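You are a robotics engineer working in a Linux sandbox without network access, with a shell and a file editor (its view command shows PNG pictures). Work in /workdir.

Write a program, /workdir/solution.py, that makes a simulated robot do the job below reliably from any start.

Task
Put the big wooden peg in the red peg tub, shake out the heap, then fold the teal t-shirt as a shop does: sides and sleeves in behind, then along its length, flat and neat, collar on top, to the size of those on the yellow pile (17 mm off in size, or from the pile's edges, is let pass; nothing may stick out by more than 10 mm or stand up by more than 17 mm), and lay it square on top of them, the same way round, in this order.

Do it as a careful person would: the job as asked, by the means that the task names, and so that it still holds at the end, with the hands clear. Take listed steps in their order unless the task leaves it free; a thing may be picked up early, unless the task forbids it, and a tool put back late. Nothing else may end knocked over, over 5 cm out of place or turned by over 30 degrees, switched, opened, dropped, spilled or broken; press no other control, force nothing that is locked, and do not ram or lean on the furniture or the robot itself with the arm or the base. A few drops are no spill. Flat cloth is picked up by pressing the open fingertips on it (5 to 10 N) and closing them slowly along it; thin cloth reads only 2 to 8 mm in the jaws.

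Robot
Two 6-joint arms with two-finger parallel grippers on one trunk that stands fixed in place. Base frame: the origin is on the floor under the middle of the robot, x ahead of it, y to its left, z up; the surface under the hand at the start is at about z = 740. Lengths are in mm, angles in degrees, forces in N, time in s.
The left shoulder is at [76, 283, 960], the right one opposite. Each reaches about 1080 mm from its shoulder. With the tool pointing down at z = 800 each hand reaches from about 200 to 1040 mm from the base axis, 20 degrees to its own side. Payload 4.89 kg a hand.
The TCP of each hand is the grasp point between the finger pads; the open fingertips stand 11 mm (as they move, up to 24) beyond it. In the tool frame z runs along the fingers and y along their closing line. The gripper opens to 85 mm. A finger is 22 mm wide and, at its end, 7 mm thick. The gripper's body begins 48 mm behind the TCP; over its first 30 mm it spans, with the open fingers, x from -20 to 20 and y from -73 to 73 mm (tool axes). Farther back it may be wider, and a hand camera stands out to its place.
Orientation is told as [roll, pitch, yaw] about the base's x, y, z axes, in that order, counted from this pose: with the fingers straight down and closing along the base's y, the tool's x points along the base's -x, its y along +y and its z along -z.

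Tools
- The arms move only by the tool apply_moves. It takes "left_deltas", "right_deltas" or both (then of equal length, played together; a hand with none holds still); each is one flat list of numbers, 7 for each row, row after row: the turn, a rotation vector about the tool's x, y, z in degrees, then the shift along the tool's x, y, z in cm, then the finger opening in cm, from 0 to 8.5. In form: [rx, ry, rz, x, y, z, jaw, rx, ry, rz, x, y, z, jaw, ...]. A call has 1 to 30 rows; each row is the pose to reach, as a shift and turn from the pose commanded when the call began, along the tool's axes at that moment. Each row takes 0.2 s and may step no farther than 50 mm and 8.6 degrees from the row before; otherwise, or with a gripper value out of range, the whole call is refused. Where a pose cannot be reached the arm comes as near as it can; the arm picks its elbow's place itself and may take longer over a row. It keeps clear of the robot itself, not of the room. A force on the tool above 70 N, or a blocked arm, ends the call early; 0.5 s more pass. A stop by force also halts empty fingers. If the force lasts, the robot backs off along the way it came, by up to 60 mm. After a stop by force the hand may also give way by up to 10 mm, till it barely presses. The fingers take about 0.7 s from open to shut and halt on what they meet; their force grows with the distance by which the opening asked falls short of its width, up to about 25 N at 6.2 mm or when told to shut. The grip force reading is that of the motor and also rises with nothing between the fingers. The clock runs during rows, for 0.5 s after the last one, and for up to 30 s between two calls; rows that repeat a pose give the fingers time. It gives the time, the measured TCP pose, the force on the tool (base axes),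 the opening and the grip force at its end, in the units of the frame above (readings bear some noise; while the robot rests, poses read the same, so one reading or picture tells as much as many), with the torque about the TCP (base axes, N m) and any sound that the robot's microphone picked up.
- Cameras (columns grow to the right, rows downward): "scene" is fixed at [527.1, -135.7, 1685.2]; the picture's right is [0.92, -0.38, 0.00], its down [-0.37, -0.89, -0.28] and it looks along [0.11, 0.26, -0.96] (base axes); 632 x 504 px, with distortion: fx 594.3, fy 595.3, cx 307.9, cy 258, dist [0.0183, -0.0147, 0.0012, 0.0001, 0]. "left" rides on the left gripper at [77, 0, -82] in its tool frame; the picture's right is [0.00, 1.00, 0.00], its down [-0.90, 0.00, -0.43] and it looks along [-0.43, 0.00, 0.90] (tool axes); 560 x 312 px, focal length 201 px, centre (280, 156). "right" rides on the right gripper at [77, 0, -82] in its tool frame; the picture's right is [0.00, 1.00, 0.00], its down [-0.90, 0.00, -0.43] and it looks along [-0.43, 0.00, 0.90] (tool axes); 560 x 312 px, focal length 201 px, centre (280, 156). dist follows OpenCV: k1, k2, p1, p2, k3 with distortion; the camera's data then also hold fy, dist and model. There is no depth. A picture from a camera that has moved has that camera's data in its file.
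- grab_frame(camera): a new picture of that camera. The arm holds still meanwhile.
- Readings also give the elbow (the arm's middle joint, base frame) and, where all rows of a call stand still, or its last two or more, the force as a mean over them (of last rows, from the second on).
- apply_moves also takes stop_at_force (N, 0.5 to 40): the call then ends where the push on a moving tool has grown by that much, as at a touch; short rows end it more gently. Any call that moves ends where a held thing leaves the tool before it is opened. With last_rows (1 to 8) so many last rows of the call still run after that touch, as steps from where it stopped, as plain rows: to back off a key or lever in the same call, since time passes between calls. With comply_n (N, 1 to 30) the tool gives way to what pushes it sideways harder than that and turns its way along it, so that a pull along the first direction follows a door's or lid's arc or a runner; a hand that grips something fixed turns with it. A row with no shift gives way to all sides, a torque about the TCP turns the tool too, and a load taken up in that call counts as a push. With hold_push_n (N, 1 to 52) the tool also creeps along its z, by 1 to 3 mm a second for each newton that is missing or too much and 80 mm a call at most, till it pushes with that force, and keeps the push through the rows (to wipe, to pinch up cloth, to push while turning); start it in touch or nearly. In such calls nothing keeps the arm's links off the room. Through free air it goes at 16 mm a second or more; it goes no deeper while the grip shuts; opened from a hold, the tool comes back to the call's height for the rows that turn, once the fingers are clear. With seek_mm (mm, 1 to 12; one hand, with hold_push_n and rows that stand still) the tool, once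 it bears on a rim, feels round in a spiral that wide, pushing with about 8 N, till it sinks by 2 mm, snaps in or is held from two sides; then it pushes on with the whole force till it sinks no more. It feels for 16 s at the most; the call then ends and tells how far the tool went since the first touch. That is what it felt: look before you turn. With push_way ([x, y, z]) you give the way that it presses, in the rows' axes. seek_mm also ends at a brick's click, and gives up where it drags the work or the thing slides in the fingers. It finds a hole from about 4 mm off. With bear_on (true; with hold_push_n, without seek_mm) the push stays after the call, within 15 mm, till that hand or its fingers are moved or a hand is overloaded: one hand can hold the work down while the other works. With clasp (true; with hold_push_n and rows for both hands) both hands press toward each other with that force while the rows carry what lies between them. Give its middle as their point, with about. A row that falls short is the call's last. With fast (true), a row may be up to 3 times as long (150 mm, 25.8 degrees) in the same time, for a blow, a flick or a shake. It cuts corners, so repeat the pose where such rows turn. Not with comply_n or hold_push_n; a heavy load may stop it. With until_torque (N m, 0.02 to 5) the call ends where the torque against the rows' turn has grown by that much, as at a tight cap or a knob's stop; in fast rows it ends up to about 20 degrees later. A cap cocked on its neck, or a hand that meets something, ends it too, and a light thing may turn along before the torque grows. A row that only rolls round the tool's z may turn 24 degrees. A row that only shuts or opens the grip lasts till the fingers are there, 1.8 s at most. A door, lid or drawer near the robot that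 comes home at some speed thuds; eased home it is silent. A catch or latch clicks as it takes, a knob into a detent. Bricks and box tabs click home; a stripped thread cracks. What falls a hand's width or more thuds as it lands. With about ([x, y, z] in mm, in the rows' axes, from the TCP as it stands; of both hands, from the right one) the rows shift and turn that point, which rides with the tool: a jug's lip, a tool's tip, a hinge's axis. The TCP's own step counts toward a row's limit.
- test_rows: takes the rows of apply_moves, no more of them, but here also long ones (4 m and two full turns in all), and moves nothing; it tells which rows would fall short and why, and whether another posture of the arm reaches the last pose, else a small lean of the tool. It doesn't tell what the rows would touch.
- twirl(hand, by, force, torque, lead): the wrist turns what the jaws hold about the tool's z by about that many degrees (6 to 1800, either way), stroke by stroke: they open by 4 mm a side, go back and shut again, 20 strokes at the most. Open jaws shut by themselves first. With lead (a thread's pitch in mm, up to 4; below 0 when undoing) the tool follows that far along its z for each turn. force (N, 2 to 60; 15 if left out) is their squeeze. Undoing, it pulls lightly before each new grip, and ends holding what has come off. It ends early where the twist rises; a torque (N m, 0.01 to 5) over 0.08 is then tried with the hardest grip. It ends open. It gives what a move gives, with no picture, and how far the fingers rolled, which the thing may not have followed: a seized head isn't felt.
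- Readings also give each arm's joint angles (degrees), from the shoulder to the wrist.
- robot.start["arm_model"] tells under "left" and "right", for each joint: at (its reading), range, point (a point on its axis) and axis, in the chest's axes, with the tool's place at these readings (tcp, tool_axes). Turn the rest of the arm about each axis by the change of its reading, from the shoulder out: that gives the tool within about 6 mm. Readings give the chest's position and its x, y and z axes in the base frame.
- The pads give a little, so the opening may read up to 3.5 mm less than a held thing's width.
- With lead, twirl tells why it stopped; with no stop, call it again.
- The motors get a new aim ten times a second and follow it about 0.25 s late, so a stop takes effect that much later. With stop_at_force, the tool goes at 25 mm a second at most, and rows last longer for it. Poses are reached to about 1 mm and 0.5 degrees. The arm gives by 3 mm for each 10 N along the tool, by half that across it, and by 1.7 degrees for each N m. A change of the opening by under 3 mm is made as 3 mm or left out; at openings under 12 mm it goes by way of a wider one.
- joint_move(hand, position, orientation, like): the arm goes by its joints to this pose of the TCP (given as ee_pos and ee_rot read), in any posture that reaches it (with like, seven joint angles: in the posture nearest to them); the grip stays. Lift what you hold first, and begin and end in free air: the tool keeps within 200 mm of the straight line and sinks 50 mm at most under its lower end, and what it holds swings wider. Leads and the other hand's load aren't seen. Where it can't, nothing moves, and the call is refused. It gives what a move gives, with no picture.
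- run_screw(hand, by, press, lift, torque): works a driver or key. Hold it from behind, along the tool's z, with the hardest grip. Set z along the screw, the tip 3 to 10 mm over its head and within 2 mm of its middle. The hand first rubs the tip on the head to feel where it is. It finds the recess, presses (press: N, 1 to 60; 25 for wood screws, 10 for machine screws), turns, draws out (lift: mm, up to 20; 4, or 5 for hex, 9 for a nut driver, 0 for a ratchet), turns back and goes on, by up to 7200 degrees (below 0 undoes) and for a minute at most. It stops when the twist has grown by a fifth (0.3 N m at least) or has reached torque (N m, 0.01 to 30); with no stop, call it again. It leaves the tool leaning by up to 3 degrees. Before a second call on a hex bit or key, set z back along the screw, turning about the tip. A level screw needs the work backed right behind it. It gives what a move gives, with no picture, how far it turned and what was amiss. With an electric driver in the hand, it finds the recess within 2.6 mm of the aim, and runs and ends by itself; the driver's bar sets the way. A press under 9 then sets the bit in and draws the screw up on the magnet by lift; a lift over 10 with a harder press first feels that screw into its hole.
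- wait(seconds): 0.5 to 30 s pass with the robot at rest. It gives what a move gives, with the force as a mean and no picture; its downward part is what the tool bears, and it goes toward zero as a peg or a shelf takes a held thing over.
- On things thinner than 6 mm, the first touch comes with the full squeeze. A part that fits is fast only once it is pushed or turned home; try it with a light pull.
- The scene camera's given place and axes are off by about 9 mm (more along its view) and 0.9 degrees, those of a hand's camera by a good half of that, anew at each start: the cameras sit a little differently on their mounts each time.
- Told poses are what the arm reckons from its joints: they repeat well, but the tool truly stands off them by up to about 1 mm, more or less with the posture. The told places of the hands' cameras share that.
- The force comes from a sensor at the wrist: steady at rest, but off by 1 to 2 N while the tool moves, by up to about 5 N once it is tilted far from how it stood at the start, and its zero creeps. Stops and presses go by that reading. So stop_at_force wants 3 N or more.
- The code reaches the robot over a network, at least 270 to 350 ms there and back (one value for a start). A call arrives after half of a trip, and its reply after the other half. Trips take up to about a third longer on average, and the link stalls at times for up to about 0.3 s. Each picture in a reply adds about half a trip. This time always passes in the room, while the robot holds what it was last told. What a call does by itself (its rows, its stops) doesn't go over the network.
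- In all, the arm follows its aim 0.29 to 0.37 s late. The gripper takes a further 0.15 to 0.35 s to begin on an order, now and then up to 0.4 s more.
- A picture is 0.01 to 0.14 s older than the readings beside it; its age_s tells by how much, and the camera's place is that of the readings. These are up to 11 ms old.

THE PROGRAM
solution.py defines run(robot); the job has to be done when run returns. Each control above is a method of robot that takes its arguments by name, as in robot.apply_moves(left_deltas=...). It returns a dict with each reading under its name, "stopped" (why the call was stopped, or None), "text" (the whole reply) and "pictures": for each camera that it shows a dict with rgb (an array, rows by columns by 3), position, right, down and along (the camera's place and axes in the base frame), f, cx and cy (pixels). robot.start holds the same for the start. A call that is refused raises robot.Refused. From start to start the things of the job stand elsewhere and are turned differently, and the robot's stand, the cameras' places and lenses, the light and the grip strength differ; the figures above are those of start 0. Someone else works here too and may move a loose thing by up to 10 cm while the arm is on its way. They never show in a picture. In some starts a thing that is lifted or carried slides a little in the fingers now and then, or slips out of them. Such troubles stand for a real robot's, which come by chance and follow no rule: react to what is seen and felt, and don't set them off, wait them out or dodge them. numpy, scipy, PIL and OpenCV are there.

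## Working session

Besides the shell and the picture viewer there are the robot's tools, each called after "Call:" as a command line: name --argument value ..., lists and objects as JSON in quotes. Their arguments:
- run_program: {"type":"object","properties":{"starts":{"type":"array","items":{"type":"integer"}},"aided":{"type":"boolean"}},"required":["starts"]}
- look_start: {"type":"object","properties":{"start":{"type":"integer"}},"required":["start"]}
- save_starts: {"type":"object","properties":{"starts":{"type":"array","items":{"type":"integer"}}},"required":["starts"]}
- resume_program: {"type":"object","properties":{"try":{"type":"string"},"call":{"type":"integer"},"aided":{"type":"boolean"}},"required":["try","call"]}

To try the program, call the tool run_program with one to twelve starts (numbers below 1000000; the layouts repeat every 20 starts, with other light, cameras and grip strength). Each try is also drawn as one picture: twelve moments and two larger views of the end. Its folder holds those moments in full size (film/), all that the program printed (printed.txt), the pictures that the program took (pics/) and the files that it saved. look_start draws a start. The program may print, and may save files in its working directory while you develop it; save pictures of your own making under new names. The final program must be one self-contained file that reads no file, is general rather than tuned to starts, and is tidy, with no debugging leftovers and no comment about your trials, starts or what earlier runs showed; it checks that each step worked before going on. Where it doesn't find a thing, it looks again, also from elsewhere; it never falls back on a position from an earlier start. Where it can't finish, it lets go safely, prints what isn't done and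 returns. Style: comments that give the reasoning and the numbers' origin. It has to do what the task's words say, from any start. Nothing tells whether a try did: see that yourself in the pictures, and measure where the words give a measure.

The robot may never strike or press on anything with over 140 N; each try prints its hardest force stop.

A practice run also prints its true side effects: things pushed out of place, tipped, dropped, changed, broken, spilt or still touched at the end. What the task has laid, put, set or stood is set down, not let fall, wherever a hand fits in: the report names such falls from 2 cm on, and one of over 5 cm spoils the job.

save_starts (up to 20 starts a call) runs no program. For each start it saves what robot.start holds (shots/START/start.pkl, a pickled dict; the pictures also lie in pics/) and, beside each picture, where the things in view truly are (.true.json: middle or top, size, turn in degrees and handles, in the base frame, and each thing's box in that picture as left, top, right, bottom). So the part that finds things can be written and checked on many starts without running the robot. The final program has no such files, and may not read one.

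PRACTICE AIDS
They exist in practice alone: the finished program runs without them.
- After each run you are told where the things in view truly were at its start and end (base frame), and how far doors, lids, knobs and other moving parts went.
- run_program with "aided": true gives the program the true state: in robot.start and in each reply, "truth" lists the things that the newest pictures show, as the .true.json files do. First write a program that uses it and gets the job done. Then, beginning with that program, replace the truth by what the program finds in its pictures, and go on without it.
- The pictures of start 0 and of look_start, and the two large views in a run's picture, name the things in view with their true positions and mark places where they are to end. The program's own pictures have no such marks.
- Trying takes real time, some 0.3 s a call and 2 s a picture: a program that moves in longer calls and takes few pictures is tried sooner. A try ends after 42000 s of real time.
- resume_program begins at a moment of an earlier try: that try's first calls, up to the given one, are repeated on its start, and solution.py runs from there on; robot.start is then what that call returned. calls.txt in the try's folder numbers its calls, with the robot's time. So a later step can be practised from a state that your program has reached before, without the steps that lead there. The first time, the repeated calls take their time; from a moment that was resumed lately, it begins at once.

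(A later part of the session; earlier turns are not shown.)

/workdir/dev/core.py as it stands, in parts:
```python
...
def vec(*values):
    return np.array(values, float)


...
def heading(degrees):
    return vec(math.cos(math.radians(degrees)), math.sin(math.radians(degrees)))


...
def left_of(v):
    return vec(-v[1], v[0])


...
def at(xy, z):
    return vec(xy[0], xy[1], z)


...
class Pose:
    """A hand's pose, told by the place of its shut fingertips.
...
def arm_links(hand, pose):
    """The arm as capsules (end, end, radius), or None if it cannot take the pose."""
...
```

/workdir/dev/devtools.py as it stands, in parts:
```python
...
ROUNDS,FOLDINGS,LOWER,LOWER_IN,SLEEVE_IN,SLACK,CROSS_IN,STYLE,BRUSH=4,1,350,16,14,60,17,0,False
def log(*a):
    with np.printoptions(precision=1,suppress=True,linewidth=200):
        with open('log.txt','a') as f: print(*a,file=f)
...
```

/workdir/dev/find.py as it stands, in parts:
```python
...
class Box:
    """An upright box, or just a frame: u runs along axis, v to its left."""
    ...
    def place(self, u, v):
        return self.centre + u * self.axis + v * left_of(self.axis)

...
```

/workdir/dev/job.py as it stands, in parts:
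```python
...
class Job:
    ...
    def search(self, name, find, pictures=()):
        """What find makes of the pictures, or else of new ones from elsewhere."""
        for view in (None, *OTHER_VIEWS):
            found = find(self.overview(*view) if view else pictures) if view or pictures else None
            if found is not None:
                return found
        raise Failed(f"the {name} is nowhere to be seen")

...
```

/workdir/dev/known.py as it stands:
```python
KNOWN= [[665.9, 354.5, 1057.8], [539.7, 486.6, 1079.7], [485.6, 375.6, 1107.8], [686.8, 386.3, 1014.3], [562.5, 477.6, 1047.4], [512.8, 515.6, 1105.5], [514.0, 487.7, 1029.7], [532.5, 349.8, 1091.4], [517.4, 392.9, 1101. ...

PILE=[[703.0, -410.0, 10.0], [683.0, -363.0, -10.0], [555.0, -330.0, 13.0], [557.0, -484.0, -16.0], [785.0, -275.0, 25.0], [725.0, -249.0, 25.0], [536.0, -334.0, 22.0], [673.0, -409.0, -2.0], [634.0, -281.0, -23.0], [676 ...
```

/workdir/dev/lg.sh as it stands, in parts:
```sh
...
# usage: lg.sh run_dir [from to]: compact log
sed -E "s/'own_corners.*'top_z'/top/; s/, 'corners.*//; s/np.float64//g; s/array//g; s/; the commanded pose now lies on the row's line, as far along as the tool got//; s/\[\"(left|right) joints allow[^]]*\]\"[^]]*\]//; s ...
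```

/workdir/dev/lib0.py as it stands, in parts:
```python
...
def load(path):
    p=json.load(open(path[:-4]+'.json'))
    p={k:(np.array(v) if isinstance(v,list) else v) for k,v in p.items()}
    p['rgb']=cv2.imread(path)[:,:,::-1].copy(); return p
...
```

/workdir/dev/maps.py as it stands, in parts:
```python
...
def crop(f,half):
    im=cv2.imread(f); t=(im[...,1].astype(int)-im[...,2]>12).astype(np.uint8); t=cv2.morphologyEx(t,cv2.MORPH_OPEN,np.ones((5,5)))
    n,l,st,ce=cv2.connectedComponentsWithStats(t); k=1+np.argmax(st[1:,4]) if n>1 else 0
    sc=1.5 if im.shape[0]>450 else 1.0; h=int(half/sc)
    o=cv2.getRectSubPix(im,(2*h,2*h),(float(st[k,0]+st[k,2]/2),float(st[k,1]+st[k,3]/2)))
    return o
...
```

Call:
run_program --starts '[141,143,145,150,152,153,154,155,156,157,158,159]' --aided true

```text
start 141: the program ran to its end; ended at 302 s after 139 calls; force stops 0; side effects: none; picture: runs/014_start141/film.png
truly, at the start (base frame, mm): big wooden peg middle [571.0, 235.0, 748.0], turned 60.0 degrees; tub top [701.0, 423.0, 744.0], turned -68.0 degrees; teal t-shirt middle [709.0, 2.0, 772.0], its own corners (two of the hem, then the upper outer ends) [[705.0, 81.0, 741.0], [713.0, 9.0, 741.0], [611.0, -48.0, 741.0], [786.0, 57.0, 741.0]], the middle of its top edge [687.0, -82.0, 745.0], 20% lying open; red peg tub middle [701.0, 423.0, 760.0], turned -68.0 degrees; folded yellow t-shirt middle [683.0, -363.0, 781.0], turned -100.0 degrees; folded yellow t-shirt middle [677.0, -368.0, 760.0], turned -103.0 degrees; airing board middle [681.0, -368.0, 745.0], turned -102.0 degrees
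truly, at the end (base frame, mm): big wooden peg middle [700.0, 423.0, 752.0], turned 22.0 degrees; tub top [701.0, 423.0, 744.0], turned -68.0 degrees; teal t-shirt middle [666.0, -359.0, 806.0], its own corners (two of the hem, then the upper outer ends) [[771.0, -353.0, 798.0], [741.0, -428.0, 811.0], [721.0, -352.0, 813.0], [687.0, -393.0, 805.0]], the middle of its top edge [770.0, -374.0, 798.0], 27% lying open; folded yellow t-shirt middle [683.0, -363.0, 781.0], turned -100.0 degrees; folded yellow t-shirt middle [676.0, -368.0, 760.0], turned -103.0 degrees; airing board middle [681.0, -368.0, 745.0], turned -102.0 degrees; red peg tub middle [701.0, 423.0, 760.0], turned -68.0 degrees
[102,90,96] [114,118,114] [93,94,95,99,101,101,91] [88,92,96,102,106,104,93] 831.0
[102,91,96] [114,118,114] [93,94,96,96,102,102,90] [88,92,96,100,104,101,91] 832.0

start 143: the program ran to its end; ended at 278 s after 130 calls; force stops 0; side effects: none; picture: runs/014_start143/film.png
truly, at the start (base frame, mm): big wooden peg middle [420.0, 135.0, 748.0], turned -64.0 degrees; tub top [453.0, 323.0, 744.0], turned -95.0 degrees; teal t-shirt middle [541.0, -92.0, 772.0], its own corners (two of the hem, then the upper outer ends) [[545.0, -171.0, 741.0], [537.0, -99.0, 741.0], [639.0, -43.0, 741.0], [464.0, -147.0, 741.0]], the middle of its top edge [563.0, -8.0, 745.0], 20% lying open; red peg tub middle [453.0, 323.0, 760.0], turned -95.0 degrees; folded yellow t-shirt middle [557.0, -484.0, 781.0], turned -106.0 degrees; folded yellow t-shirt middle [550.0, -488.0, 760.0], turned -109.0 degrees; airing board middle [554.0, -488.0, 745.0], turned -108.0 degrees
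truly, at the end (base frame, mm): big wooden peg middle [456.0, 323.0, 752.0], turned -5.0 degrees; tub top [453.0, 323.0, 744.0], turned -95.0 degrees; teal t-shirt middle [542.0, -489.0, 805.0], its own corners (two of the hem, then the upper outer ends) [[636.0, -462.0, 803.0], [597.0, -579.0, 803.0], [600.0, -560.0, 803.0], [590.0, -506.0, 807.0]], the middle of its top edge [655.0, -506.0, 793.0], 32% lying open; red peg tub middle [453.0, 323.0, 760.0], turned -95.0 degrees; folded yellow t-shirt middle [556.0, -483.0, 781.0], turned -106.0 degrees; folded yellow t-shirt middle [549.0, -487.0, 760.0], turned -109.0 degrees; airing board middle [554.0, -488.0, 745.0], turned -108.0 degrees
[108,102,116] [117,116,109] [91,95,102,104,106,104,101] [93,104,115,122,128,130,120] 830.0
[108,102,120] [117,117,110] [91,96,103,103,102,101,101] [94,104,115,121,126,128,122] 830.0

start 145: the program ran to its end; ended at 224 s after 101 calls; force stops 0; side effects: none; picture: runs/014_start145/film.png
truly, at the start (base frame, mm): big wooden peg middle [634.0, 290.0, 748.0], turned -114.0 degrees; tub top [712.0, 475.0, 744.0], turned -101.0 degrees; teal t-shirt middle [759.0, 52.0, 772.0], its own corners (two of the hem, then the upper outer ends) [[755.0, 131.0, 741.0], [763.0, 59.0, 741.0], [661.0, 2.0, 741.0], [836.0, 107.0, 741.0]], the middle of its top edge [737.0, -32.0, 745.0], 20% lying open; red peg tub middle [712.0, 475.0, 760.0], turned -101.0 degrees; folded yellow t-shirt middle [725.0, -249.0, 781.0], turned -65.0 degrees; folded yellow t-shirt middle [722.0, -256.0, 760.0], turned -67.0 degrees; airing board middle [726.0, -254.0, 745.0], turned -66.0 degrees
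truly, at the end (base frame, mm): teal t-shirt middle [758.0, 139.0, 749.0], its own corners (two of the hem, then the upper outer ends) [[965.0, 179.0, 770.0], [953.0, 93.0, 757.0], [699.0, 161.0, 757.0], [715.0, 106.0, 763.0]], the middle of its top edge [556.0, 125.0, 742.0], 48% lying open; folded yellow t-shirt middle [725.0, -249.0, 781.0], turned -65.0 degrees; folded yellow t-shirt middle [722.0, -256.0, 760.0], turned -67.0 degrees; airing board middle [726.0, -254.0, 745.0], turned -66.0 degrees; red peg tub middle [712.0, 475.0, 760.0], turned -101.0 degrees
Not done: fold the shirt and lay it on the pile (the hands cannot get at the cloth).

start 150: the program ran to its end; ended at 299 s after 139 calls; force stops 0; side effects: none; picture: runs/014_start150/film.png
truly, at the start (base frame, mm): big wooden peg middle [537.0, 317.0, 748.0], turned 47.0 degrees; tub top [606.0, 442.0, 744.0], turned -103.0 degrees; teal t-shirt middle [659.0, 52.0, 772.0], its own corners (two of the hem, then the upper outer ends) [[655.0, 131.0, 741.0], [663.0, 59.0, 741.0], [561.0, 2.0, 741.0], [736.0, 107.0, 741.0]], the middle of its top edge [637.0, -32.0, 745.0], 20% lying open; red peg tub middle [606.0, 442.0, 760.0], turned -103.0 degrees; folded yellow t-shirt middle [638.0, -216.0, 781.0], turned -88.0 degrees; folded yellow t-shirt middle [633.0, -222.0, 760.0], turned -91.0 degrees; airing board middle [637.0, -221.0, 745.0], turned -89.0 degrees
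truly, at the end (base frame, mm): big wooden peg middle [609.0, 442.0, 752.0], turned -13.0 degrees; teal t-shirt middle [627.0, -223.0, 806.0], its own corners (two of the hem, then the upper outer ends) [[697.0, -164.0, 816.0], [709.0, -277.0, 803.0], [655.0, -274.0, 815.0], [686.0, -219.0, 797.0]], the middle of its top edge [737.0, -206.0, 793.0], 30% lying open; folded yellow t-shirt middle [638.0, -216.0, 781.0], turned -88.0 degrees; red peg tub middle [607.0, 443.0, 760.0], turned -103.0 degrees; folded yellow t-shirt middle [633.0, -222.0, 760.0], turned -91.0 degrees; airing board middle [637.0, -221.0, 745.0], turned -89.0 degrees
[106,100,115] [107,112,111] [95,98,102,104,105,106,103] [94,101,114,120,120,115,100] 837.0
[106,101,116] [108,111,110] [95,99,102,103,101,104,101] [93,99,107,117,116,111,101] 837.0

start 152: the program ran to its end; ended at 279 s after 130 calls; force stops 0; side effects: none; picture: runs/014_start152/film.png
truly, at the start (base frame, mm): big wooden peg middle [492.0, 115.0, 748.0], turned -82.0 degrees; tub top [571.0, 312.0, 744.0], turned -91.0 degrees; teal t-shirt middle [591.0, -92.0, 772.0], its own corners (two of the hem, then the upper outer ends) [[595.0, -171.0, 741.0], [586.0, -99.0, 741.0], [689.0, -43.0, 741.0], [514.0, -147.0, 741.0]], the middle of its top edge [613.0, -8.0, 745.0], 20% lying open; red peg tub middle [571.0, 312.0, 760.0], turned -91.0 degrees; folded yellow t-shirt middle [575.0, -373.0, 781.0], turned -78.0 degrees; folded yellow t-shirt middle [571.0, -380.0, 760.0], turned -81.0 degrees; airing board middle [575.0, -378.0, 745.0], turned -79.0 degrees
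truly, at the end (base frame, mm): big wooden peg middle [571.0, 312.0, 752.0], turned -1.0 degrees; tub top [571.0, 312.0, 744.0], turned -91.0 degrees; teal t-shirt middle [564.0, -373.0, 806.0], its own corners (two of the hem, then the upper outer ends) [[610.0, -258.0, 761.0], [641.0, -429.0, 802.0], [579.0, -377.0, 797.0], [643.0, -296.0, 794.0]], the middle of its top edge [681.0, -361.0, 795.0], 32% lying open; folded yellow t-shirt middle [576.0, -373.0, 781.0], turned -78.0 degrees; folded yellow t-shirt middle [571.0, -380.0, 760.0], turned -81.0 degrees; red peg tub middle [571.0, 312.0, 760.0], turned -91.0 degrees; airing board middle [575.0, -378.0, 745.0], turned -79.0 degrees
[114,105,117] [113,115,111] [87,101,112,121,130,132,130] [91,92,95,104,108,109,108] 835.0
[113,105,118] [113,115,111] [88,104,112,120,128,131,130] [91,92,95,100,105,106,104] 836.0

start 153: the program ran to its end; ended at 281 s after 130 calls; force stops 0; side effects: none; picture: runs/014_start153/film.png
truly, at the start (base frame, mm): big wooden peg middle [465.0, 67.0, 748.0], turned -97.0 degrees; tub top [576.0, 265.0, 744.0], turned -59.0 degrees; teal t-shirt middle [609.0, -148.0, 772.0], its own corners (two of the hem, then the upper outer ends) [[605.0, -69.0, 741.0], [613.0, -141.0, 741.0], [511.0, -198.0, 741.0], [686.0, -93.0, 741.0]], the middle of its top edge [587.0, -232.0, 745.0], 20% lying open; folded yellow t-shirt middle [610.0, -442.0, 781.0], turned -109.0 degrees; folded yellow t-shirt middle [603.0, -446.0, 760.0], turned -111.0 degrees; red peg tub middle [576.0, 265.0, 760.0], turned -59.0 degrees; airing board middle [607.0, -446.0, 745.0], turned -110.0 degrees
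truly, at the end (base frame, mm): big wooden peg middle [577.0, 265.0, 752.0], turned -150.0 degrees; tub top [576.0, 265.0, 744.0], turned -59.0 degrees; teal t-shirt middle [597.0, -433.0, 805.0], its own corners (two of the hem, then the upper outer ends) [[705.0, -407.0, 801.0], [667.0, -533.0, 809.0], [638.0, -484.0, 802.0], [644.0, -431.0, 803.0]], the middle of its top edge [692.0, -471.0, 794.0], 29% lying open; folded yellow t-shirt middle [610.0, -442.0, 781.0], turned -109.0 degrees; red peg tub middle [576.0, 265.0, 760.0], turned -59.0 degrees; folded yellow t-shirt middle [603.0, -446.0, 760.0], turned -111.0 degrees; airing board middle [607.0, -446.0, 745.0], turned -110.0 degrees
[99,90,101] [119,119,129] [104,106,110,115,117,111,105] [110,97,97,100,100,99,92] 830.0
[100,90,102] [121,120,130] [104,106,109,113,114,108,105] [109,98,95,94,95,94,87] 831.0

start 154: the program ran to its end; ended at 285 s after 130 calls; force stops 0; side effects: none; picture: runs/014_start154/film.png
truly, at the start (base frame, mm): big wooden peg middle [518.0, 192.0, 748.0], turned -127.0 degrees; tub top [624.0, 407.0, 744.0], turned -82.0 degrees; teal t-shirt middle [659.0, 2.0, 772.0], its own corners (two of the hem, then the upper outer ends) [[655.0, 81.0, 741.0], [663.0, 9.0, 741.0], [561.0, -48.0, 741.0], [736.0, 57.0, 741.0]], the middle of its top edge [637.0, -82.0, 745.0], 20% lying open; red peg tub middle [624.0, 407.0, 760.0], turned -82.0 degrees; folded yellow t-shirt middle [630.0, -255.0, 781.0], turned -98.0 degrees; folded yellow t-shirt middle [624.0, -261.0, 760.0], turned -101.0 degrees; airing board middle [628.0, -260.0, 745.0], turned -99.0 degrees
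truly, at the end (base frame, mm): big wooden peg middle [621.0, 407.0, 752.0], turned -171.0 degrees; tub top [624.0, 407.0, 744.0], turned -82.0 degrees; teal t-shirt middle [630.0, -257.0, 808.0], its own corners (two of the hem, then the upper outer ends) [[728.0, -195.0, 795.0], [674.0, -338.0, 795.0], [700.0, -358.0, 792.0], [671.0, -277.0, 798.0]], the middle of its top edge [739.0, -246.0, 793.0], 29% lying open; folded yellow t-shirt middle [631.0, -255.0, 781.0], turned -98.0 degrees; folded yellow t-shirt middle [624.0, -261.0, 760.0], turned -101.0 degrees; red peg tub middle [624.0, 407.0, 760.0], turned -82.0 degrees; airing board middle [628.0, -260.0, 745.0], turned -99.0 degrees
[103,113,118] [110,108,103] [88,93,97,100,101,105,105] [84,91,99,101,108,114,117] 831.0
[103,113,118] [107,107,103] [87,94,98,98,99,101,100] [85,91,99,101,106,111,111] 831.0

start 155: the program ran to its end; ended at 286 s after 130 calls; force stops 0; side effects: none; picture: runs/014_start155/film.png
truly, at the start (base frame, mm): big wooden peg middle [567.0, 110.0, 748.0], turned -97.0 degrees; tub top [682.0, 318.0, 744.0], turned -119.0 degrees; teal t-shirt middle [691.0, -92.0, 772.0], its own corners (two of the hem, then the upper outer ends) [[695.0, -171.0, 741.0], [687.0, -99.0, 741.0], [789.0, -43.0, 741.0], [614.0, -147.0, 741.0]], the middle of its top edge [713.0, -8.0, 745.0], 20% lying open; red peg tub middle [682.0, 318.0, 760.0], turned -119.0 degrees; folded yellow t-shirt middle [722.0, -347.0, 781.0], turned -75.0 degrees; folded yellow t-shirt middle [718.0, -354.0, 760.0], turned -78.0 degrees; airing board middle [722.0, -352.0, 745.0], turned -76.0 degrees
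truly, at the end (base frame, mm): big wooden peg middle [686.0, 317.0, 752.0], turned -29.0 degrees; tub top [682.0, 318.0, 744.0], turned -119.0 degrees; teal t-shirt middle [711.0, -353.0, 806.0], its own corners (two of the hem, then the upper outer ends) [[788.0, -253.0, 805.0], [822.0, -401.0, 811.0], [737.0, -340.0, 811.0], [755.0, -346.0, 810.0]], the middle of its top edge [813.0, -326.0, 793.0], 29% lying open; folded yellow t-shirt middle [721.0, -347.0, 781.0], turned -75.0 degrees; red peg tub middle [682.0, 318.0, 760.0], turned -119.0 degrees; folded yellow t-shirt middle [717.0, -354.0, 760.0], turned -78.0 degrees; airing board middle [722.0, -352.0, 745.0], turned -76.0 degrees
[103,93,106] [112,115,112] [94,96,100,104,104,104,103] [96,96,100,104,113,113,107] 838.0
[105,96,106] [116,115,111] [95,95,98,100,102,101,102] [100,96,100,102,111,112,104] 838.0

start 156: the program ran to its end; ended at 277 s after 130 calls; force stops 0; side effects: none; picture: runs/014_start156/film.png
truly, at the start (base frame, mm): big wooden peg middle [497.0, 289.0, 748.0], turned -69.0 degrees; tub top [646.0, 469.0, 744.0], turned -64.0 degrees; teal t-shirt middle [641.0, 58.0, 772.0], its own corners (two of the hem, then the upper outer ends) [[645.0, -21.0, 741.0], [637.0, 51.0, 741.0], [739.0, 107.0, 741.0], [564.0, 3.0, 741.0]], the middle of its top edge [663.0, 142.0, 745.0], 20% lying open; red peg tub middle [646.0, 469.0, 760.0], turned -64.0 degrees; folded yellow t-shirt middle [637.0, -271.0, 781.0], turned -71.0 degrees; folded yellow t-shirt middle [634.0, -278.0, 760.0], turned -74.0 degrees; airing board middle [637.0, -276.0, 745.0], turned -72.0 degrees
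truly, at the end (base frame, mm): big wooden peg middle [644.0, 468.0, 752.0], turned -154.0 degrees; tub top [646.0, 469.0, 744.0], turned -64.0 degrees; teal t-shirt middle [624.0, -287.0, 808.0], its own corners (two of the hem, then the upper outer ends) [[678.0, -211.0, 793.0], [694.0, -307.0, 798.0], [670.0, -266.0, 805.0], [661.0, -312.0, 819.0]], the middle of its top edge [739.0, -239.0, 793.0], 28% lying open; folded yellow t-shirt middle [637.0, -271.0, 781.0], turned -71.0 degrees; folded yellow t-shirt middle [634.0, -278.0, 760.0], turned -74.0 degrees; airing board middle [637.0, -276.0, 745.0], turned -72.0 degrees; red peg tub middle [646.0, 469.0, 760.0], turned -64.0 degrees
[112,106,118] [113,114,112] [79,83,85,89,89,89,88] [86,90,104,109,112,111,102] 839.0
[113,105,118] [110,114,112] [78,81,81,88,86,84,83] [86,90,103,106,110,110,103] 839.0

start 157: the program ran to its end; ended at 278 s after 130 calls; force stops 0; side effects: none; picture: runs/014_start157/film.png
truly, at the start (base frame, mm): big wooden peg middle [502.0, 260.0, 748.0], turned 26.0 degrees; tub top [650.0, 463.0, 744.0], turned -118.0 degrees; teal t-shirt middle [641.0, 58.0, 772.0], its own corners (two of the hem, then the upper outer ends) [[645.0, -21.0, 741.0], [637.0, 51.0, 741.0], [739.0, 107.0, 741.0], [564.0, 3.0, 741.0]], the middle of its top edge [663.0, 142.0, 745.0], 20% lying open; folded yellow t-shirt middle [673.0, -226.0, 781.0], turned -82.0 degrees; red peg tub middle [650.0, 463.0, 760.0], turned -118.0 degrees; folded yellow t-shirt middle [669.0, -232.0, 760.0], turned -85.0 degrees; airing board middle [673.0, -231.0, 745.0], turned -84.0 degrees
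truly, at the end (base frame, mm): big wooden peg middle [651.0, 465.0, 752.0], turned -28.0 degrees; tub top [650.0, 463.0, 744.0], turned -118.0 degrees; teal t-shirt middle [658.0, -234.0, 808.0], its own corners (two of the hem, then the upper outer ends) [[734.0, -185.0, 793.0], [724.0, -281.0, 801.0], [724.0, -217.0, 803.0], [703.0, -260.0, 813.0]], the middle of its top edge [777.0, -217.0, 793.0], 29% lying open; folded yellow t-shirt middle [673.0, -226.0, 781.0], turned -82.0 degrees; folded yellow t-shirt middle [669.0, -232.0, 760.0], turned -85.0 degrees; red peg tub middle [650.0, 463.0, 760.0], turned -118.0 degrees; airing board middle [673.0, -231.0, 745.0], turned -84.0 degrees
[116,104,113] [114,117,114] [86,90,89,92,93,91,89] [94,95,97,112,115,114,102] 831.0
[116,104,113] [114,117,115] [86,89,89,90,91,89,89] [94,96,97,111,114,113,100] 831.0

start 158: the program ran to its end; ended at 280 s after 130 calls; force stops 0; side effects: none; picture: runs/014_start158/film.png
truly, at the start (base frame, mm): big wooden peg middle [560.0, 277.0, 748.0], turned -84.0 degrees; tub top [692.0, 484.0, 744.0], turned -101.0 degrees; teal t-shirt middle [709.0, 52.0, 772.0], its own corners (two of the hem, then the upper outer ends) [[705.0, 131.0, 741.0], [713.0, 59.0, 741.0], [611.0, 2.0, 741.0], [786.0, 107.0, 741.0]], the middle of its top edge [687.0, -32.0, 745.0], 20% lying open; red peg tub middle [692.0, 484.0, 760.0], turned -101.0 degrees; folded yellow t-shirt middle [690.0, -202.0, 781.0], turned -100.0 degrees; folded yellow t-shirt middle [683.0, -207.0, 760.0], turned -103.0 degrees; airing board middle [688.0, -207.0, 745.0], turned -101.0 degrees
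truly, at the end (base frame, mm): big wooden peg middle [692.0, 483.0, 752.0], turned -11.0 degrees; tub top [692.0, 484.0, 744.0], turned -101.0 degrees; teal t-shirt middle [660.0, -196.0, 806.0], its own corners (two of the hem, then the upper outer ends) [[776.0, -179.0, 802.0], [732.0, -279.0, 809.0], [676.0, -262.0, 806.0], [693.0, -199.0, 803.0]], the middle of its top edge [768.0, -200.0, 804.0], 26% lying open; folded yellow t-shirt middle [689.0, -202.0, 781.0], turned -100.0 degrees; folded yellow t-shirt middle [682.0, -207.0, 760.0], turned -103.0 degrees; airing board middle [688.0, -207.0, 745.0], turned -101.0 degrees; red peg tub middle [692.0, 484.0, 760.0], turned -101.0 degrees
[83,81,86] [120,124,116] [97,100,103,105,104,101,83] [103,103,95,92,91,84,55] 835.0
[85,80,86] [122,125,116] [97,96,97,103,102,100,84] [102,102,92,89,85,76,53] 835.0

start 159: the program ran to its end; ended at 283 s after 131 calls; force stops 0; side effects: none; picture: runs/014_start159/film.png
truly, at the start (base frame, mm): big wooden peg middle [619.0, 162.0, 748.0], turned -83.0 degrees; tub top [762.0, 360.0, 744.0], turned -118.0 degrees; teal t-shirt middle [759.0, -48.0, 772.0], its own corners (two of the hem, then the upper outer ends) [[755.0, 31.0, 741.0], [763.0, -41.0, 741.0], [661.0, -98.0, 741.0], [836.0, 7.0, 741.0]], the middle of its top edge [737.0, -132.0, 745.0], 20% lying open; red peg tub middle [762.0, 360.0, 760.0], turned -118.0 degrees; folded yellow t-shirt middle [755.0, -327.0, 781.0], turned -58.0 degrees; folded yellow t-shirt middle [753.0, -335.0, 760.0], turned -61.0 degrees; airing board middle [756.0, -332.0, 745.0], turned -59.0 degrees
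truly, at the end (base frame, mm): big wooden peg middle [762.0, 360.0, 752.0], turned -29.0 degrees; tub top [762.0, 360.0, 744.0], turned -118.0 degrees; teal t-shirt middle [744.0, -343.0, 808.0], its own corners (two of the hem, then the upper outer ends) [[736.0, -224.0, 812.0], [837.0, -344.0, 801.0], [794.0, -337.0, 817.0], [776.0, -320.0, 809.0]], the middle of its top edge [840.0, -286.0, 793.0], 30% lying open; folded yellow t-shirt middle [754.0, -327.0, 781.0], turned -58.0 degrees; folded yellow t-shirt middle [753.0, -335.0, 760.0], turned -61.0 degrees; red peg tub middle [762.0, 360.0, 760.0], turned -118.0 degrees; airing board middle [756.0, -332.0, 745.0], turned -59.0 degrees
[99,95,109] [116,121,121] [104,105,96,104,107,101,84] [101,101,103,116,118,117,108] 836.0
[99,95,109] [116,121,117] [104,104,96,102,106,100,83] [104,101,103,112,116,115,107] 836.0
```

```bash
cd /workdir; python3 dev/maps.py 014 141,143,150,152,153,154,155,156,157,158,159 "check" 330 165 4
```

```text
(no output)
```

View /workdir/v/a.png

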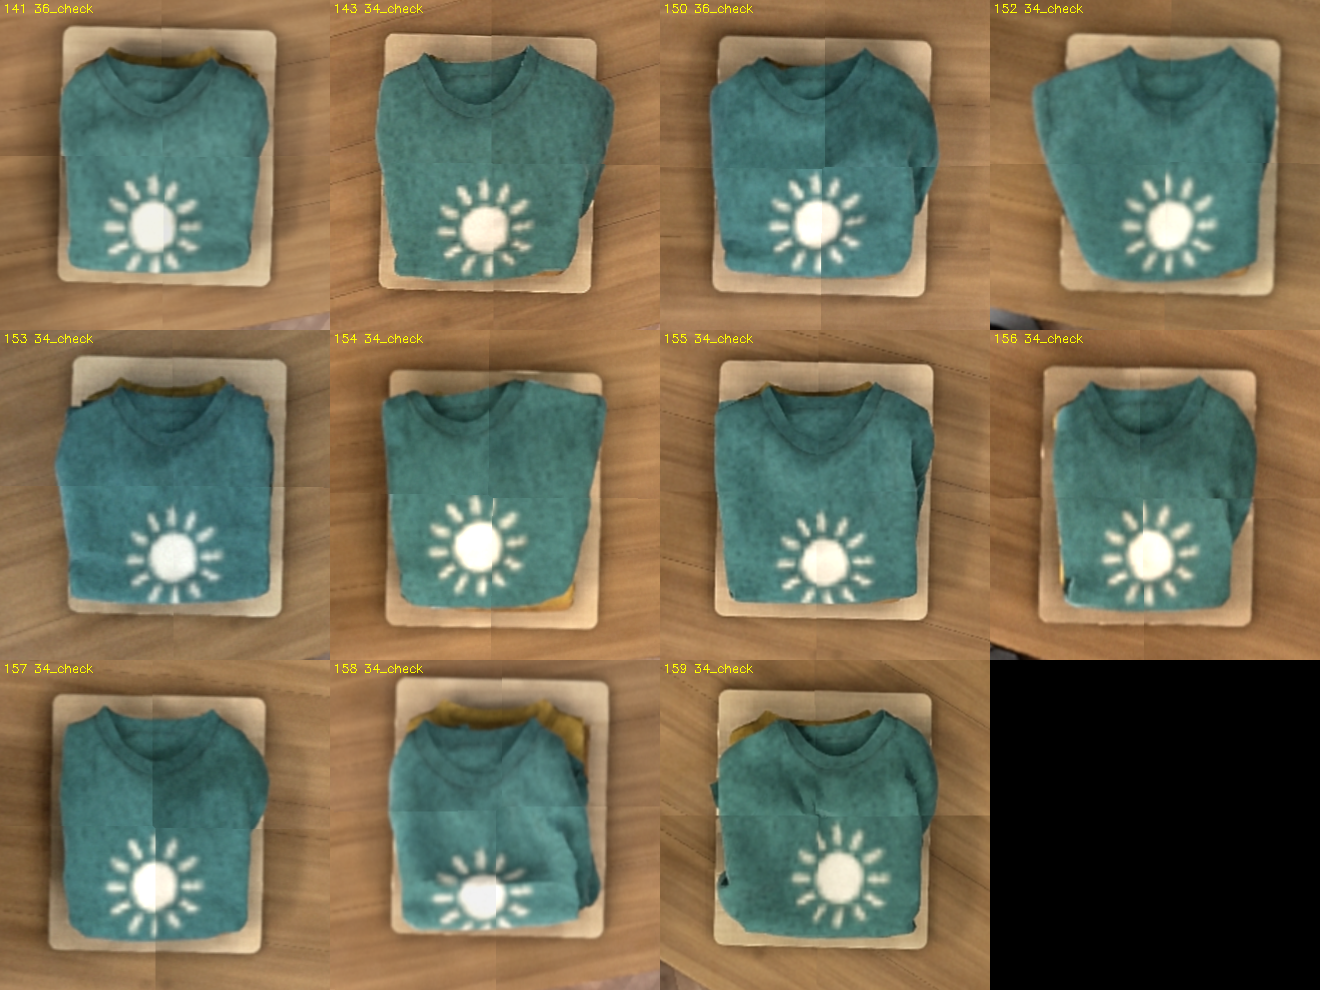

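```bash
cd /workdir; for s in 141 152 154 157 143 145 155 158 150 153 156 159; do echo "$s $(grep -E '^layout' runs/014_start$s/log.txt)"; grep -E "profile|MISHAP|flat\?|fold in" runs/014_start$s/log.txt | sed -E 's/, /,/g; s/\.0//g; s/profile \[[^]]*\] [-0-9.]* ends//; s/flat\? ([0-9]+) .*\]\] /flat \1 /; s/fold in (.)[a-z]*/\1/' | tr '\n' ' ' | sed -E 's/ +/ /g; s/\] (r|l|\[[0-9]+,[0-9]+,[0-9]+\])( )/]\n  \1 /g'; echo; done
```

```text
141 layout 1 STYLE 0 True
flat 434 [234. 221.] -2.6 -4.4 r 350 130 22 l 350 136 16 [428,428,434] [126,158,182,209,213,193,154,86,82,81,80,78,77] [136,156,169,197,203,178,91,90,88,87,86,83,80]
  r 154 179 -23 l 156 189 -33 [430,430,434] [75,76,78,83,84,86,86,84,83,81,80,78,78] [85,92,96,97,98,97,94,93,92,89,84,82,79]
  [204,208,208] [87,88,93,96,96,95] [79,86,91,94,93,91] 
152 layout 12 STYLE 0 False
flat 433 [216. 233.] 4.4 3.8 r 350 139 12 l 350 127 25 [431,422,430] [136,166,193,218,218,194,152,92,84,84,84,82,81] [129,151,170,187,195,180,125,79,79,76,75,72,68]
  r 152 171 -15 l 151 194 -38 [431,430,433] [77,82,87,90,92,93,91,88,87,87,86,84,84] [70,74,78,83,83,82,81,79,78,77,73,70,66]
  [205,212,213] [78,81,87,88,90,87] [80,79,83,89,89,87] 
154 layout 14 STYLE 0 False
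flat 428 [206. 200.] 0.3 0.4 r 350 131 21 l 350 134 18 [427,424,427] [125,151,171,186,175,143,93,88,88,88,87,89,89] [131,156,174,173,137,100,80,79,77,75,75,73,70]
  r 110 150 7 l 137 162 -6 [426,424,427] [67,70,75,79,82,83,83,83,82,81,81,81,82] [80,84,89,89,89,89,88,86,84,82,81,79,77]
  [210,210,212] [75,82,85,88,87,86] [77,79,85,88,90,90] 
157 layout 17 STYLE 0 False
flat 436 [215. 227.] 0.1 0.2 r 350 136 15 l 350 137 13 [427,426,428] [128,155,176,194,198,189,144,90,90,90,88,87,84] [135,159,179,198,204,183,131,83,81,80,78,77,75]
  r 151 180 -25 l 150 174 -19 [429,427,431] [73,80,85,90,91,91,91,91,91,91,90,88,85] [69,78,83,85,89,89,89,89,87,84,81,77,74]
  [212,214,215] [76,81,87,92,93,92] [79,82,87,90,91,91] 
143 layout 3 STYLE 1 False
flat 431 [218. 226.] 2.7 2.2 r 350 139 11 l 350 128 22 [429,424,427] [131,161,187,213,215,194,152,93,88,89,88,87,85] [127,152,169,185,193,178,122,79,77,76,74,73,71]
  r 152 169 -15 l 152 191 -36 [421,422,427] [54,57,69,75,77,77,78,78,80,82,82,83,84] [92,97,100,103,102,100,98,94,90,85,81,76,72]
  [203,204,206] [76,80,86,92,93,93] [79,81,87,92,92,90] 
145 layout 5 STYLE 1 True
flat 441 [203. 222.] 3 0.7 r 350 135 16 l 350 133 18 [434,427,427] [116,146,168,191,207,200,158,82,79,76,80,77,76] [133,155,175,195,200,179,91,92,91,91,89,88,89]
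  r 152 176 -21 l 163 183 -28 [427,430,428] [63,66,65,64,67,68,68,69,68,70,71,76,74] [95,100,102,102,103,105,105,104,101,98,95,90,89] MISHAP the hands cannot get at the cloth 
155 layout 15 STYLE 1 False
flat 436 [211. 227.] 3.7 3.7 r 350 138 15 l 350 130 23 [435,428,437] [128,157,181,190,180,155,105,95,95,94,93,93,93] [134,157,176,193,200,180,130,93,93,92,91,89,87]
  r 151 176 -19 l 135 166 -9 [436,429,435] [80,84,89,94,94,97,97,96,94,92,91,91,90] [80,85,87,89,92,94,96,96,96,95,93,91,89]
  [203,207,205] [86,88,90,94,95,92] [93,93,93,95,96,96] 
158 layout 18 STYLE 1 False
flat 441 [206. 190.] 1 -0 r 350 135 15 l 350 140 10 [441,442,445] [105,138,157,181,181,167,123,83,80,81,83,83,82,82] [107,140,164,170,158,129,102,88,87,86,85,81,78,76]
  r 129 146 9 l 153 157 -3 [441,442,445] [70,76,74,76,81,83,83,82,80,81,82,83,82,82] [90,95,97,98,101,97,92,91,90,87,85,81,78,76]
  [196,198,204] [87,90,91,93,93,91] [89,90,90,99,102,91] 
150 layout 10 STYLE 2 True
flat 439 [216. 205.] 3.5 2 r 350 131 20 l 350 131 20 [432,430,429] [120,151,174,200,214,207,167,92,89,87,86,86,86] [129,156,174,174,162,124,83,82,80,77,75,73,71]
  r 124 150 5 l 162 190 -35 [430,427,427] [76,78,87,92,93,94,94,92,89,88,87,86,86] [79,85,86,87,88,88,87,85,83,80,76,73,70]
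  [205,207,205] [82,85,92,95,100,100] [83,87,88,91,93,93] 
153 layout 13 STYLE 2 False
flat 434 [201. 201.] 2 -0.6 r 350 131 22 l 350 124 29 [426,415,421] [116,146,162,184,183,170,106,87,84,82,83,83,83] [147,170,177,165,134,99,98,98,97,96,92,90,88]
  r 99 153 4 l 150 160 -3 [424,413,419] [82,84,84,89,92,93,91,88,85,82,83,83,83] [88,94,95,98,98,99,99,99,98,97,92,90,87]
  [196,199,197] [93,95,94,98,100,100] [88,91,95,96,97,95] 
156 layout 16 STYLE 2 False
flat 431 [225. 231.] -1 -0.8 r 350 138 12 l 350 136 15 [443,436,441] [116,148,174,193,206,194,156,90,87,84,83,82,80,77] [120,149,174,195,212,211,171,91,76,75,74,74,72,71]
  r 162 188 -33 l 159 182 -28 [430,420,426] [87,93,96,96,99,99,98,95,93,90,89,87,84] [69,73,72,69,68,69,70,70,70,70,68,66,66]
  [207,210,212] [79,85,89,91,91,92] [85,89,89,84,83,82] 
159 layout 19 STYLE 2 True
flat 434 [225. 200.] 3.4 1.3 r 350 130 23 l 350 133 20 [441,436,443] [116,150,177,208,221,218,182,100,90,84,82,81,79,75] [123,152,175,194,190,151,100,87,79,79,80,78,74,71]
  r 135 170 -13 l 162 197 -40 [432,426,433] [74,77,78,79,80,81,80,77,75,75,73,72,69] [76,76,80,83,85,88,88,89,88,88,87,85,82]
  [210,210,203] [79,82,85,87,91,92] [86,85,83,88,94,94] 
```

```bash
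cd /workdir; python3 - <<'E'
import sys; sys.path.insert(0,'dev')
from maps import *
rows=[]
for s in (141,152,154,157,143,145,155,158,150,153,156,159):
    d=f'runs/014_start{s}/'; g=lambda p:sorted(glob.glob(d+f'map*{p}.png'))
    r=[]
    for f,w in ((g('spread')[-1],250),(g('sides')[-1],130),((g('across') or g('sides'))[-1],130)):
        im=cv2.resize(crop(f,250),(250,250),interpolation=cv2.INTER_AREA)[:,125-w//2:125+w//2].copy(); r.append(im)
    cv2.putText(r[0],str(s),(3,12),0,0.45,(0,255,255),1); rows.append(np.hstack(r))
cv2.imwrite('v/a.png',np.hstack([np.vstack(rows[i:i+4]) for i in (0,4,8)]))
E
```

```text
(no output)
```

View /workdir/v/a.png

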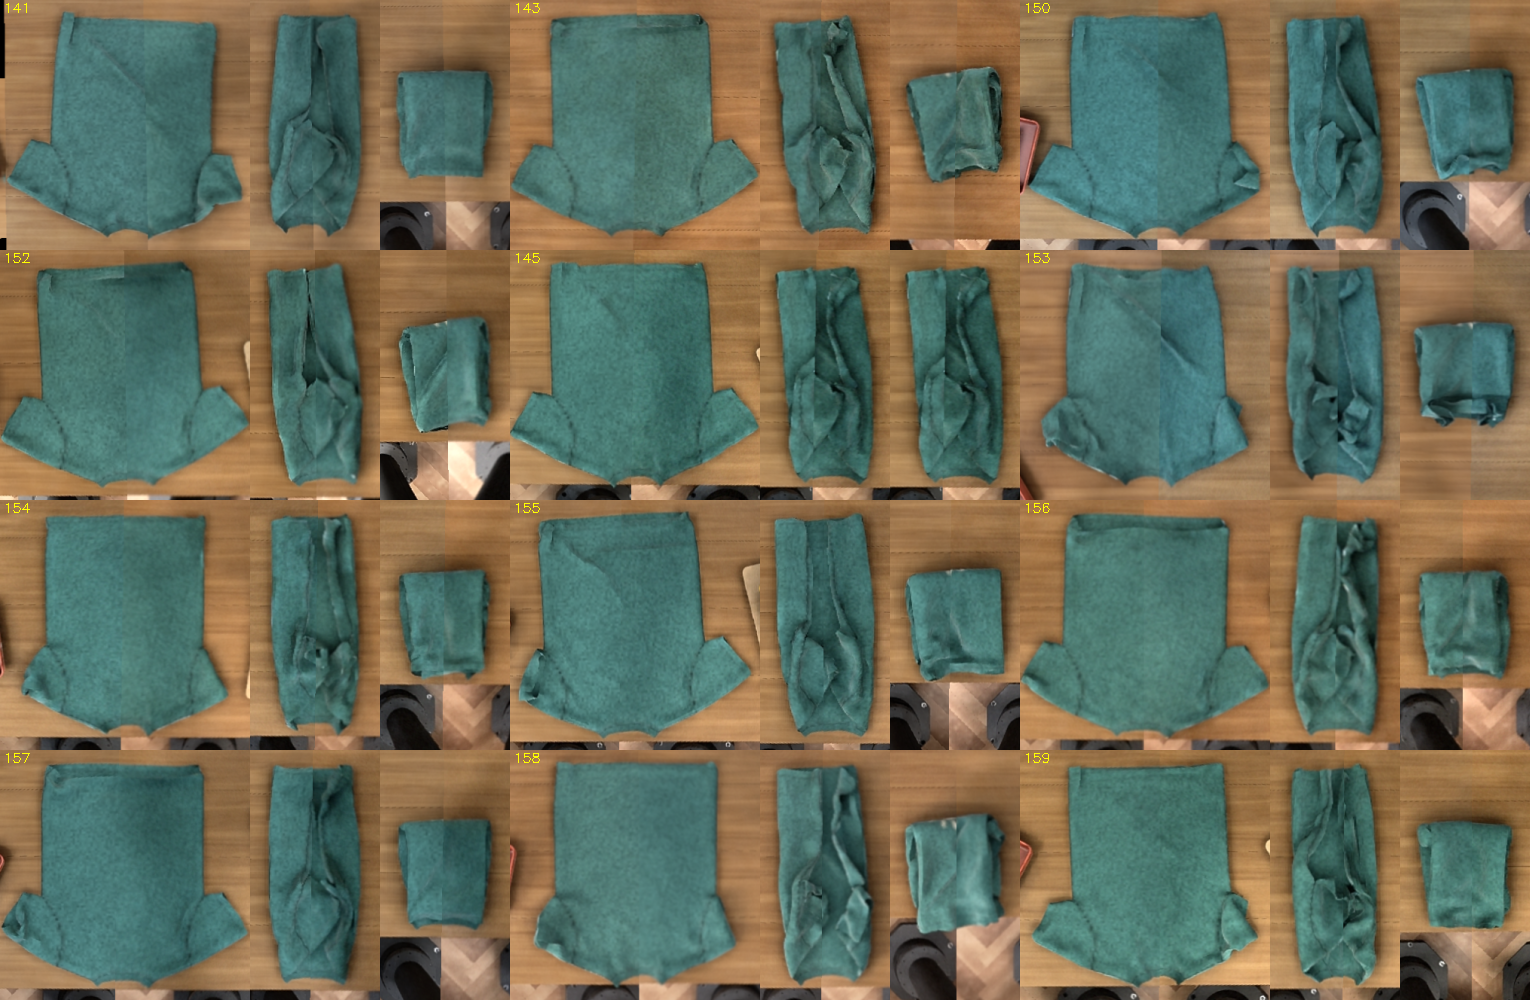

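```bash
cd /workdir
python3 - <<'E'
import sys; sys.path.insert(0,'dev')
from off import *
from known import PILE
for n,(x,y,a) in enumerate(PILE):
    p=Box(vec(x,y),heading(a)); out=[]
    for u,v,z in ((98,68,15),(123,68,20),(70,85,15)):
        best=None
        for lu in range(-30,61,3):
            for lv in range(0,61,3):
                ps=Pose(at(p.place(u,v),791+z),a-90,lu*p.axis-lv*left_of(p.axis),0.)
                c=math.hypot(lu+30,lv*0.8)
                if (best is None or c<best[0]) and math.hypot(lu,lv)<62 and arm_links('left',ps): best=(c,lu,lv)
        out.append(best and best[1:])
    print(n,round(np.linalg.norm(p.place(98,68)-(60,420))),out)
E
```

```text
0 1042 [(-3, 45), (6, 42), (-9, 36)]
1 1035 [(15, 33), (21, 36), (6, 30)]
2 877 [(-27, 9), (-24, 12), (-30, 3)]
3 1059 [(18, 39), (30, 36), (9, 33)]
4 983 [(-18, 30), (-12, 30), (-21, 24)]
5 920 [(-21, 15), (-21, 18), (-24, 9)]
6 849 [(-30, 0), (-30, 3), (-30, 0)]
7 1046 [(9, 39), (18, 39), (-3, 39)]
8 967 [(6, 21), (12, 18), (0, 15)]
9 946 [(-6, 21), (-6, 30), (-12, 18)]
10 879 [(-18, 12), (-15, 15), (-24, 9)]
11 878 [(-21, 12), (-18, 15), (-24, 6)]
12 924 [(-24, 18), (-18, 18), (-24, 12)]
13 1063 [(27, 30), (39, 30), (12, 36)]
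14 919 [(-9, 18), (-9, 27), (-15, 15)]
15 1002 [(-9, 33), (-6, 36), (-15, 27)]
16 879 [(-24, 9), (-24, 12), (-27, 3)]
17 900 [(-15, 12), (-12, 15), (-21, 9)]
18 934 [(-3, 18), (0, 24), (-9, 15)]
19 978 [(-21, 24), (-21, 27), (-24, 18)]
```

```bash
cd /workdir; grep -E "^(bench|survey)" runs/014_start145/log.txt | sed -E 's/np.float64//g; s/array//g' | cut -c1-420; grep profile runs/014_start145/log.txt | cut -c1-60; for s in 141 152 154 157 155 159 156; do python3 - <<E
import json,glob,re,numpy as np
L=open('runs/014_start$s/log.txt').read()
p=re.findall(r'profile \[\s*([-0-9.]+)\s+([-0-9.]+)\s*\] ([-0-9.]+) ends \[(\d+), (\d+), (\d+)\]',L); p=np.array(p,float)
b=re.search(r'bench Box\(centre=array\(\[\s*([-0-9.]+)',L).group(1)
t=json.load(open(sorted(glob.glob('runs/014_start$s/*across_right.json'))[-1]))['tee']
a=np.radians(p[-1,2]); R=np.array([[np.cos(a),np.sin(a)],[-np.sin(a),np.cos(a)]])
print($s,'bench',b,'neck',p[-1,0],'strip',p[-2,4],'L',p[-1,4],'hem corners',[np.round(R@(np.array(c[:2])-p[-1,:2])).tolist() for c in t['own_corners'][:2]],'top',t['top_z'])
E
done; grep -h -E "pinched" runs/014_start{145,159,158,141}/log.txt | grep -E "l\[-?[0-9]+, -?[2-4][0-9]\]|l\[-?[2-4][0-9]" | sed -E 's/F\[[^]]*\]//g' | cut -c1-170
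```

```text
survey 739.8000365540811 Box(centre=([530.,   0.]), axis=([1., 0.]), length=0.0, width=0.0, top=0.0) Box(centre=([711.4, 467.4]), axis=([-1. ,  0.2]), length=151.20553588867188, width=106.49105072021484, top=770.0) Box(centre=([ 722.7, -248.2]), axis=([0.9, 0.4]), length=219.4259490966797, width=183.10107421875, top=(791.0000365540811)) Box(centre=([636., 290.]), axis=([-0.4, -0.9]), length=90.0, width=18.0, top=756.
bench Box(centre=([540., 140.]), axis=([1., 0.]), length=0.0, width=0.0, top=0.0) 19.170671221726327
profile [544.9 142.7] 3.0 ends [434, 427, 427] [116, 146, 16
profile [544.9 142.7] 3.0 ends [427, 430, 428] [63, 66, 65, 
141 bench 489. neck 538.2 strip 430.0 L 208.0 hem corners [[4.0, -2.0], [6.0, -18.0]] top 780.0
152 bench 400. neck 415.9 strip 430.0 L 212.0 hem corners [[-0.0, 9.0], [11.0, -14.0]] top 785.0
154 bench 444. neck 451.5 strip 424.0 L 210.0 hem corners [[8.0, 15.0], [27.0, -62.0]] top 783.0
157 bench 441. neck 454.2 strip 427.0 L 214.0 hem corners [[21.0, 15.0], [30.0, -65.0]] top 782.0
155 bench 492. neck 504.3 strip 429.0 L 207.0 hem corners [[-4.0, 35.0], [1.0, -24.0]] top 779.0
159 bench 540. neck 544.7 strip 426.0 L 210.0 hem corners [[9.0, 33.0], [14.0, -40.0]] top 785.0
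156 bench 441. neck 456.7 strip 420.0 L 210.0 hem corners [[14.0, 13.0], [40.0, -61.0]] top 793.0
    pinched t 208.2 w2099 | l [952, 120, 747] y-88 l[1, -32]  gap 3.1 | r [961, 17, 747] y72 l[11, 34]  gap 2.9 clr 88
    pinched t 209.3 w2282 | l [900, 252, 741] y-87 l[0, 0]  gap 5.2 | r [904, 137, 749] y73 l[10, 34]  gap 1.9 clr 92
    pinched t 226.5 w2235 | l [950, 139, 745] y-82 l[3, -20]  gap 3.2 | r [950, 31, 748] y78 l[8, 39]  gap 2.8 clr 91
```

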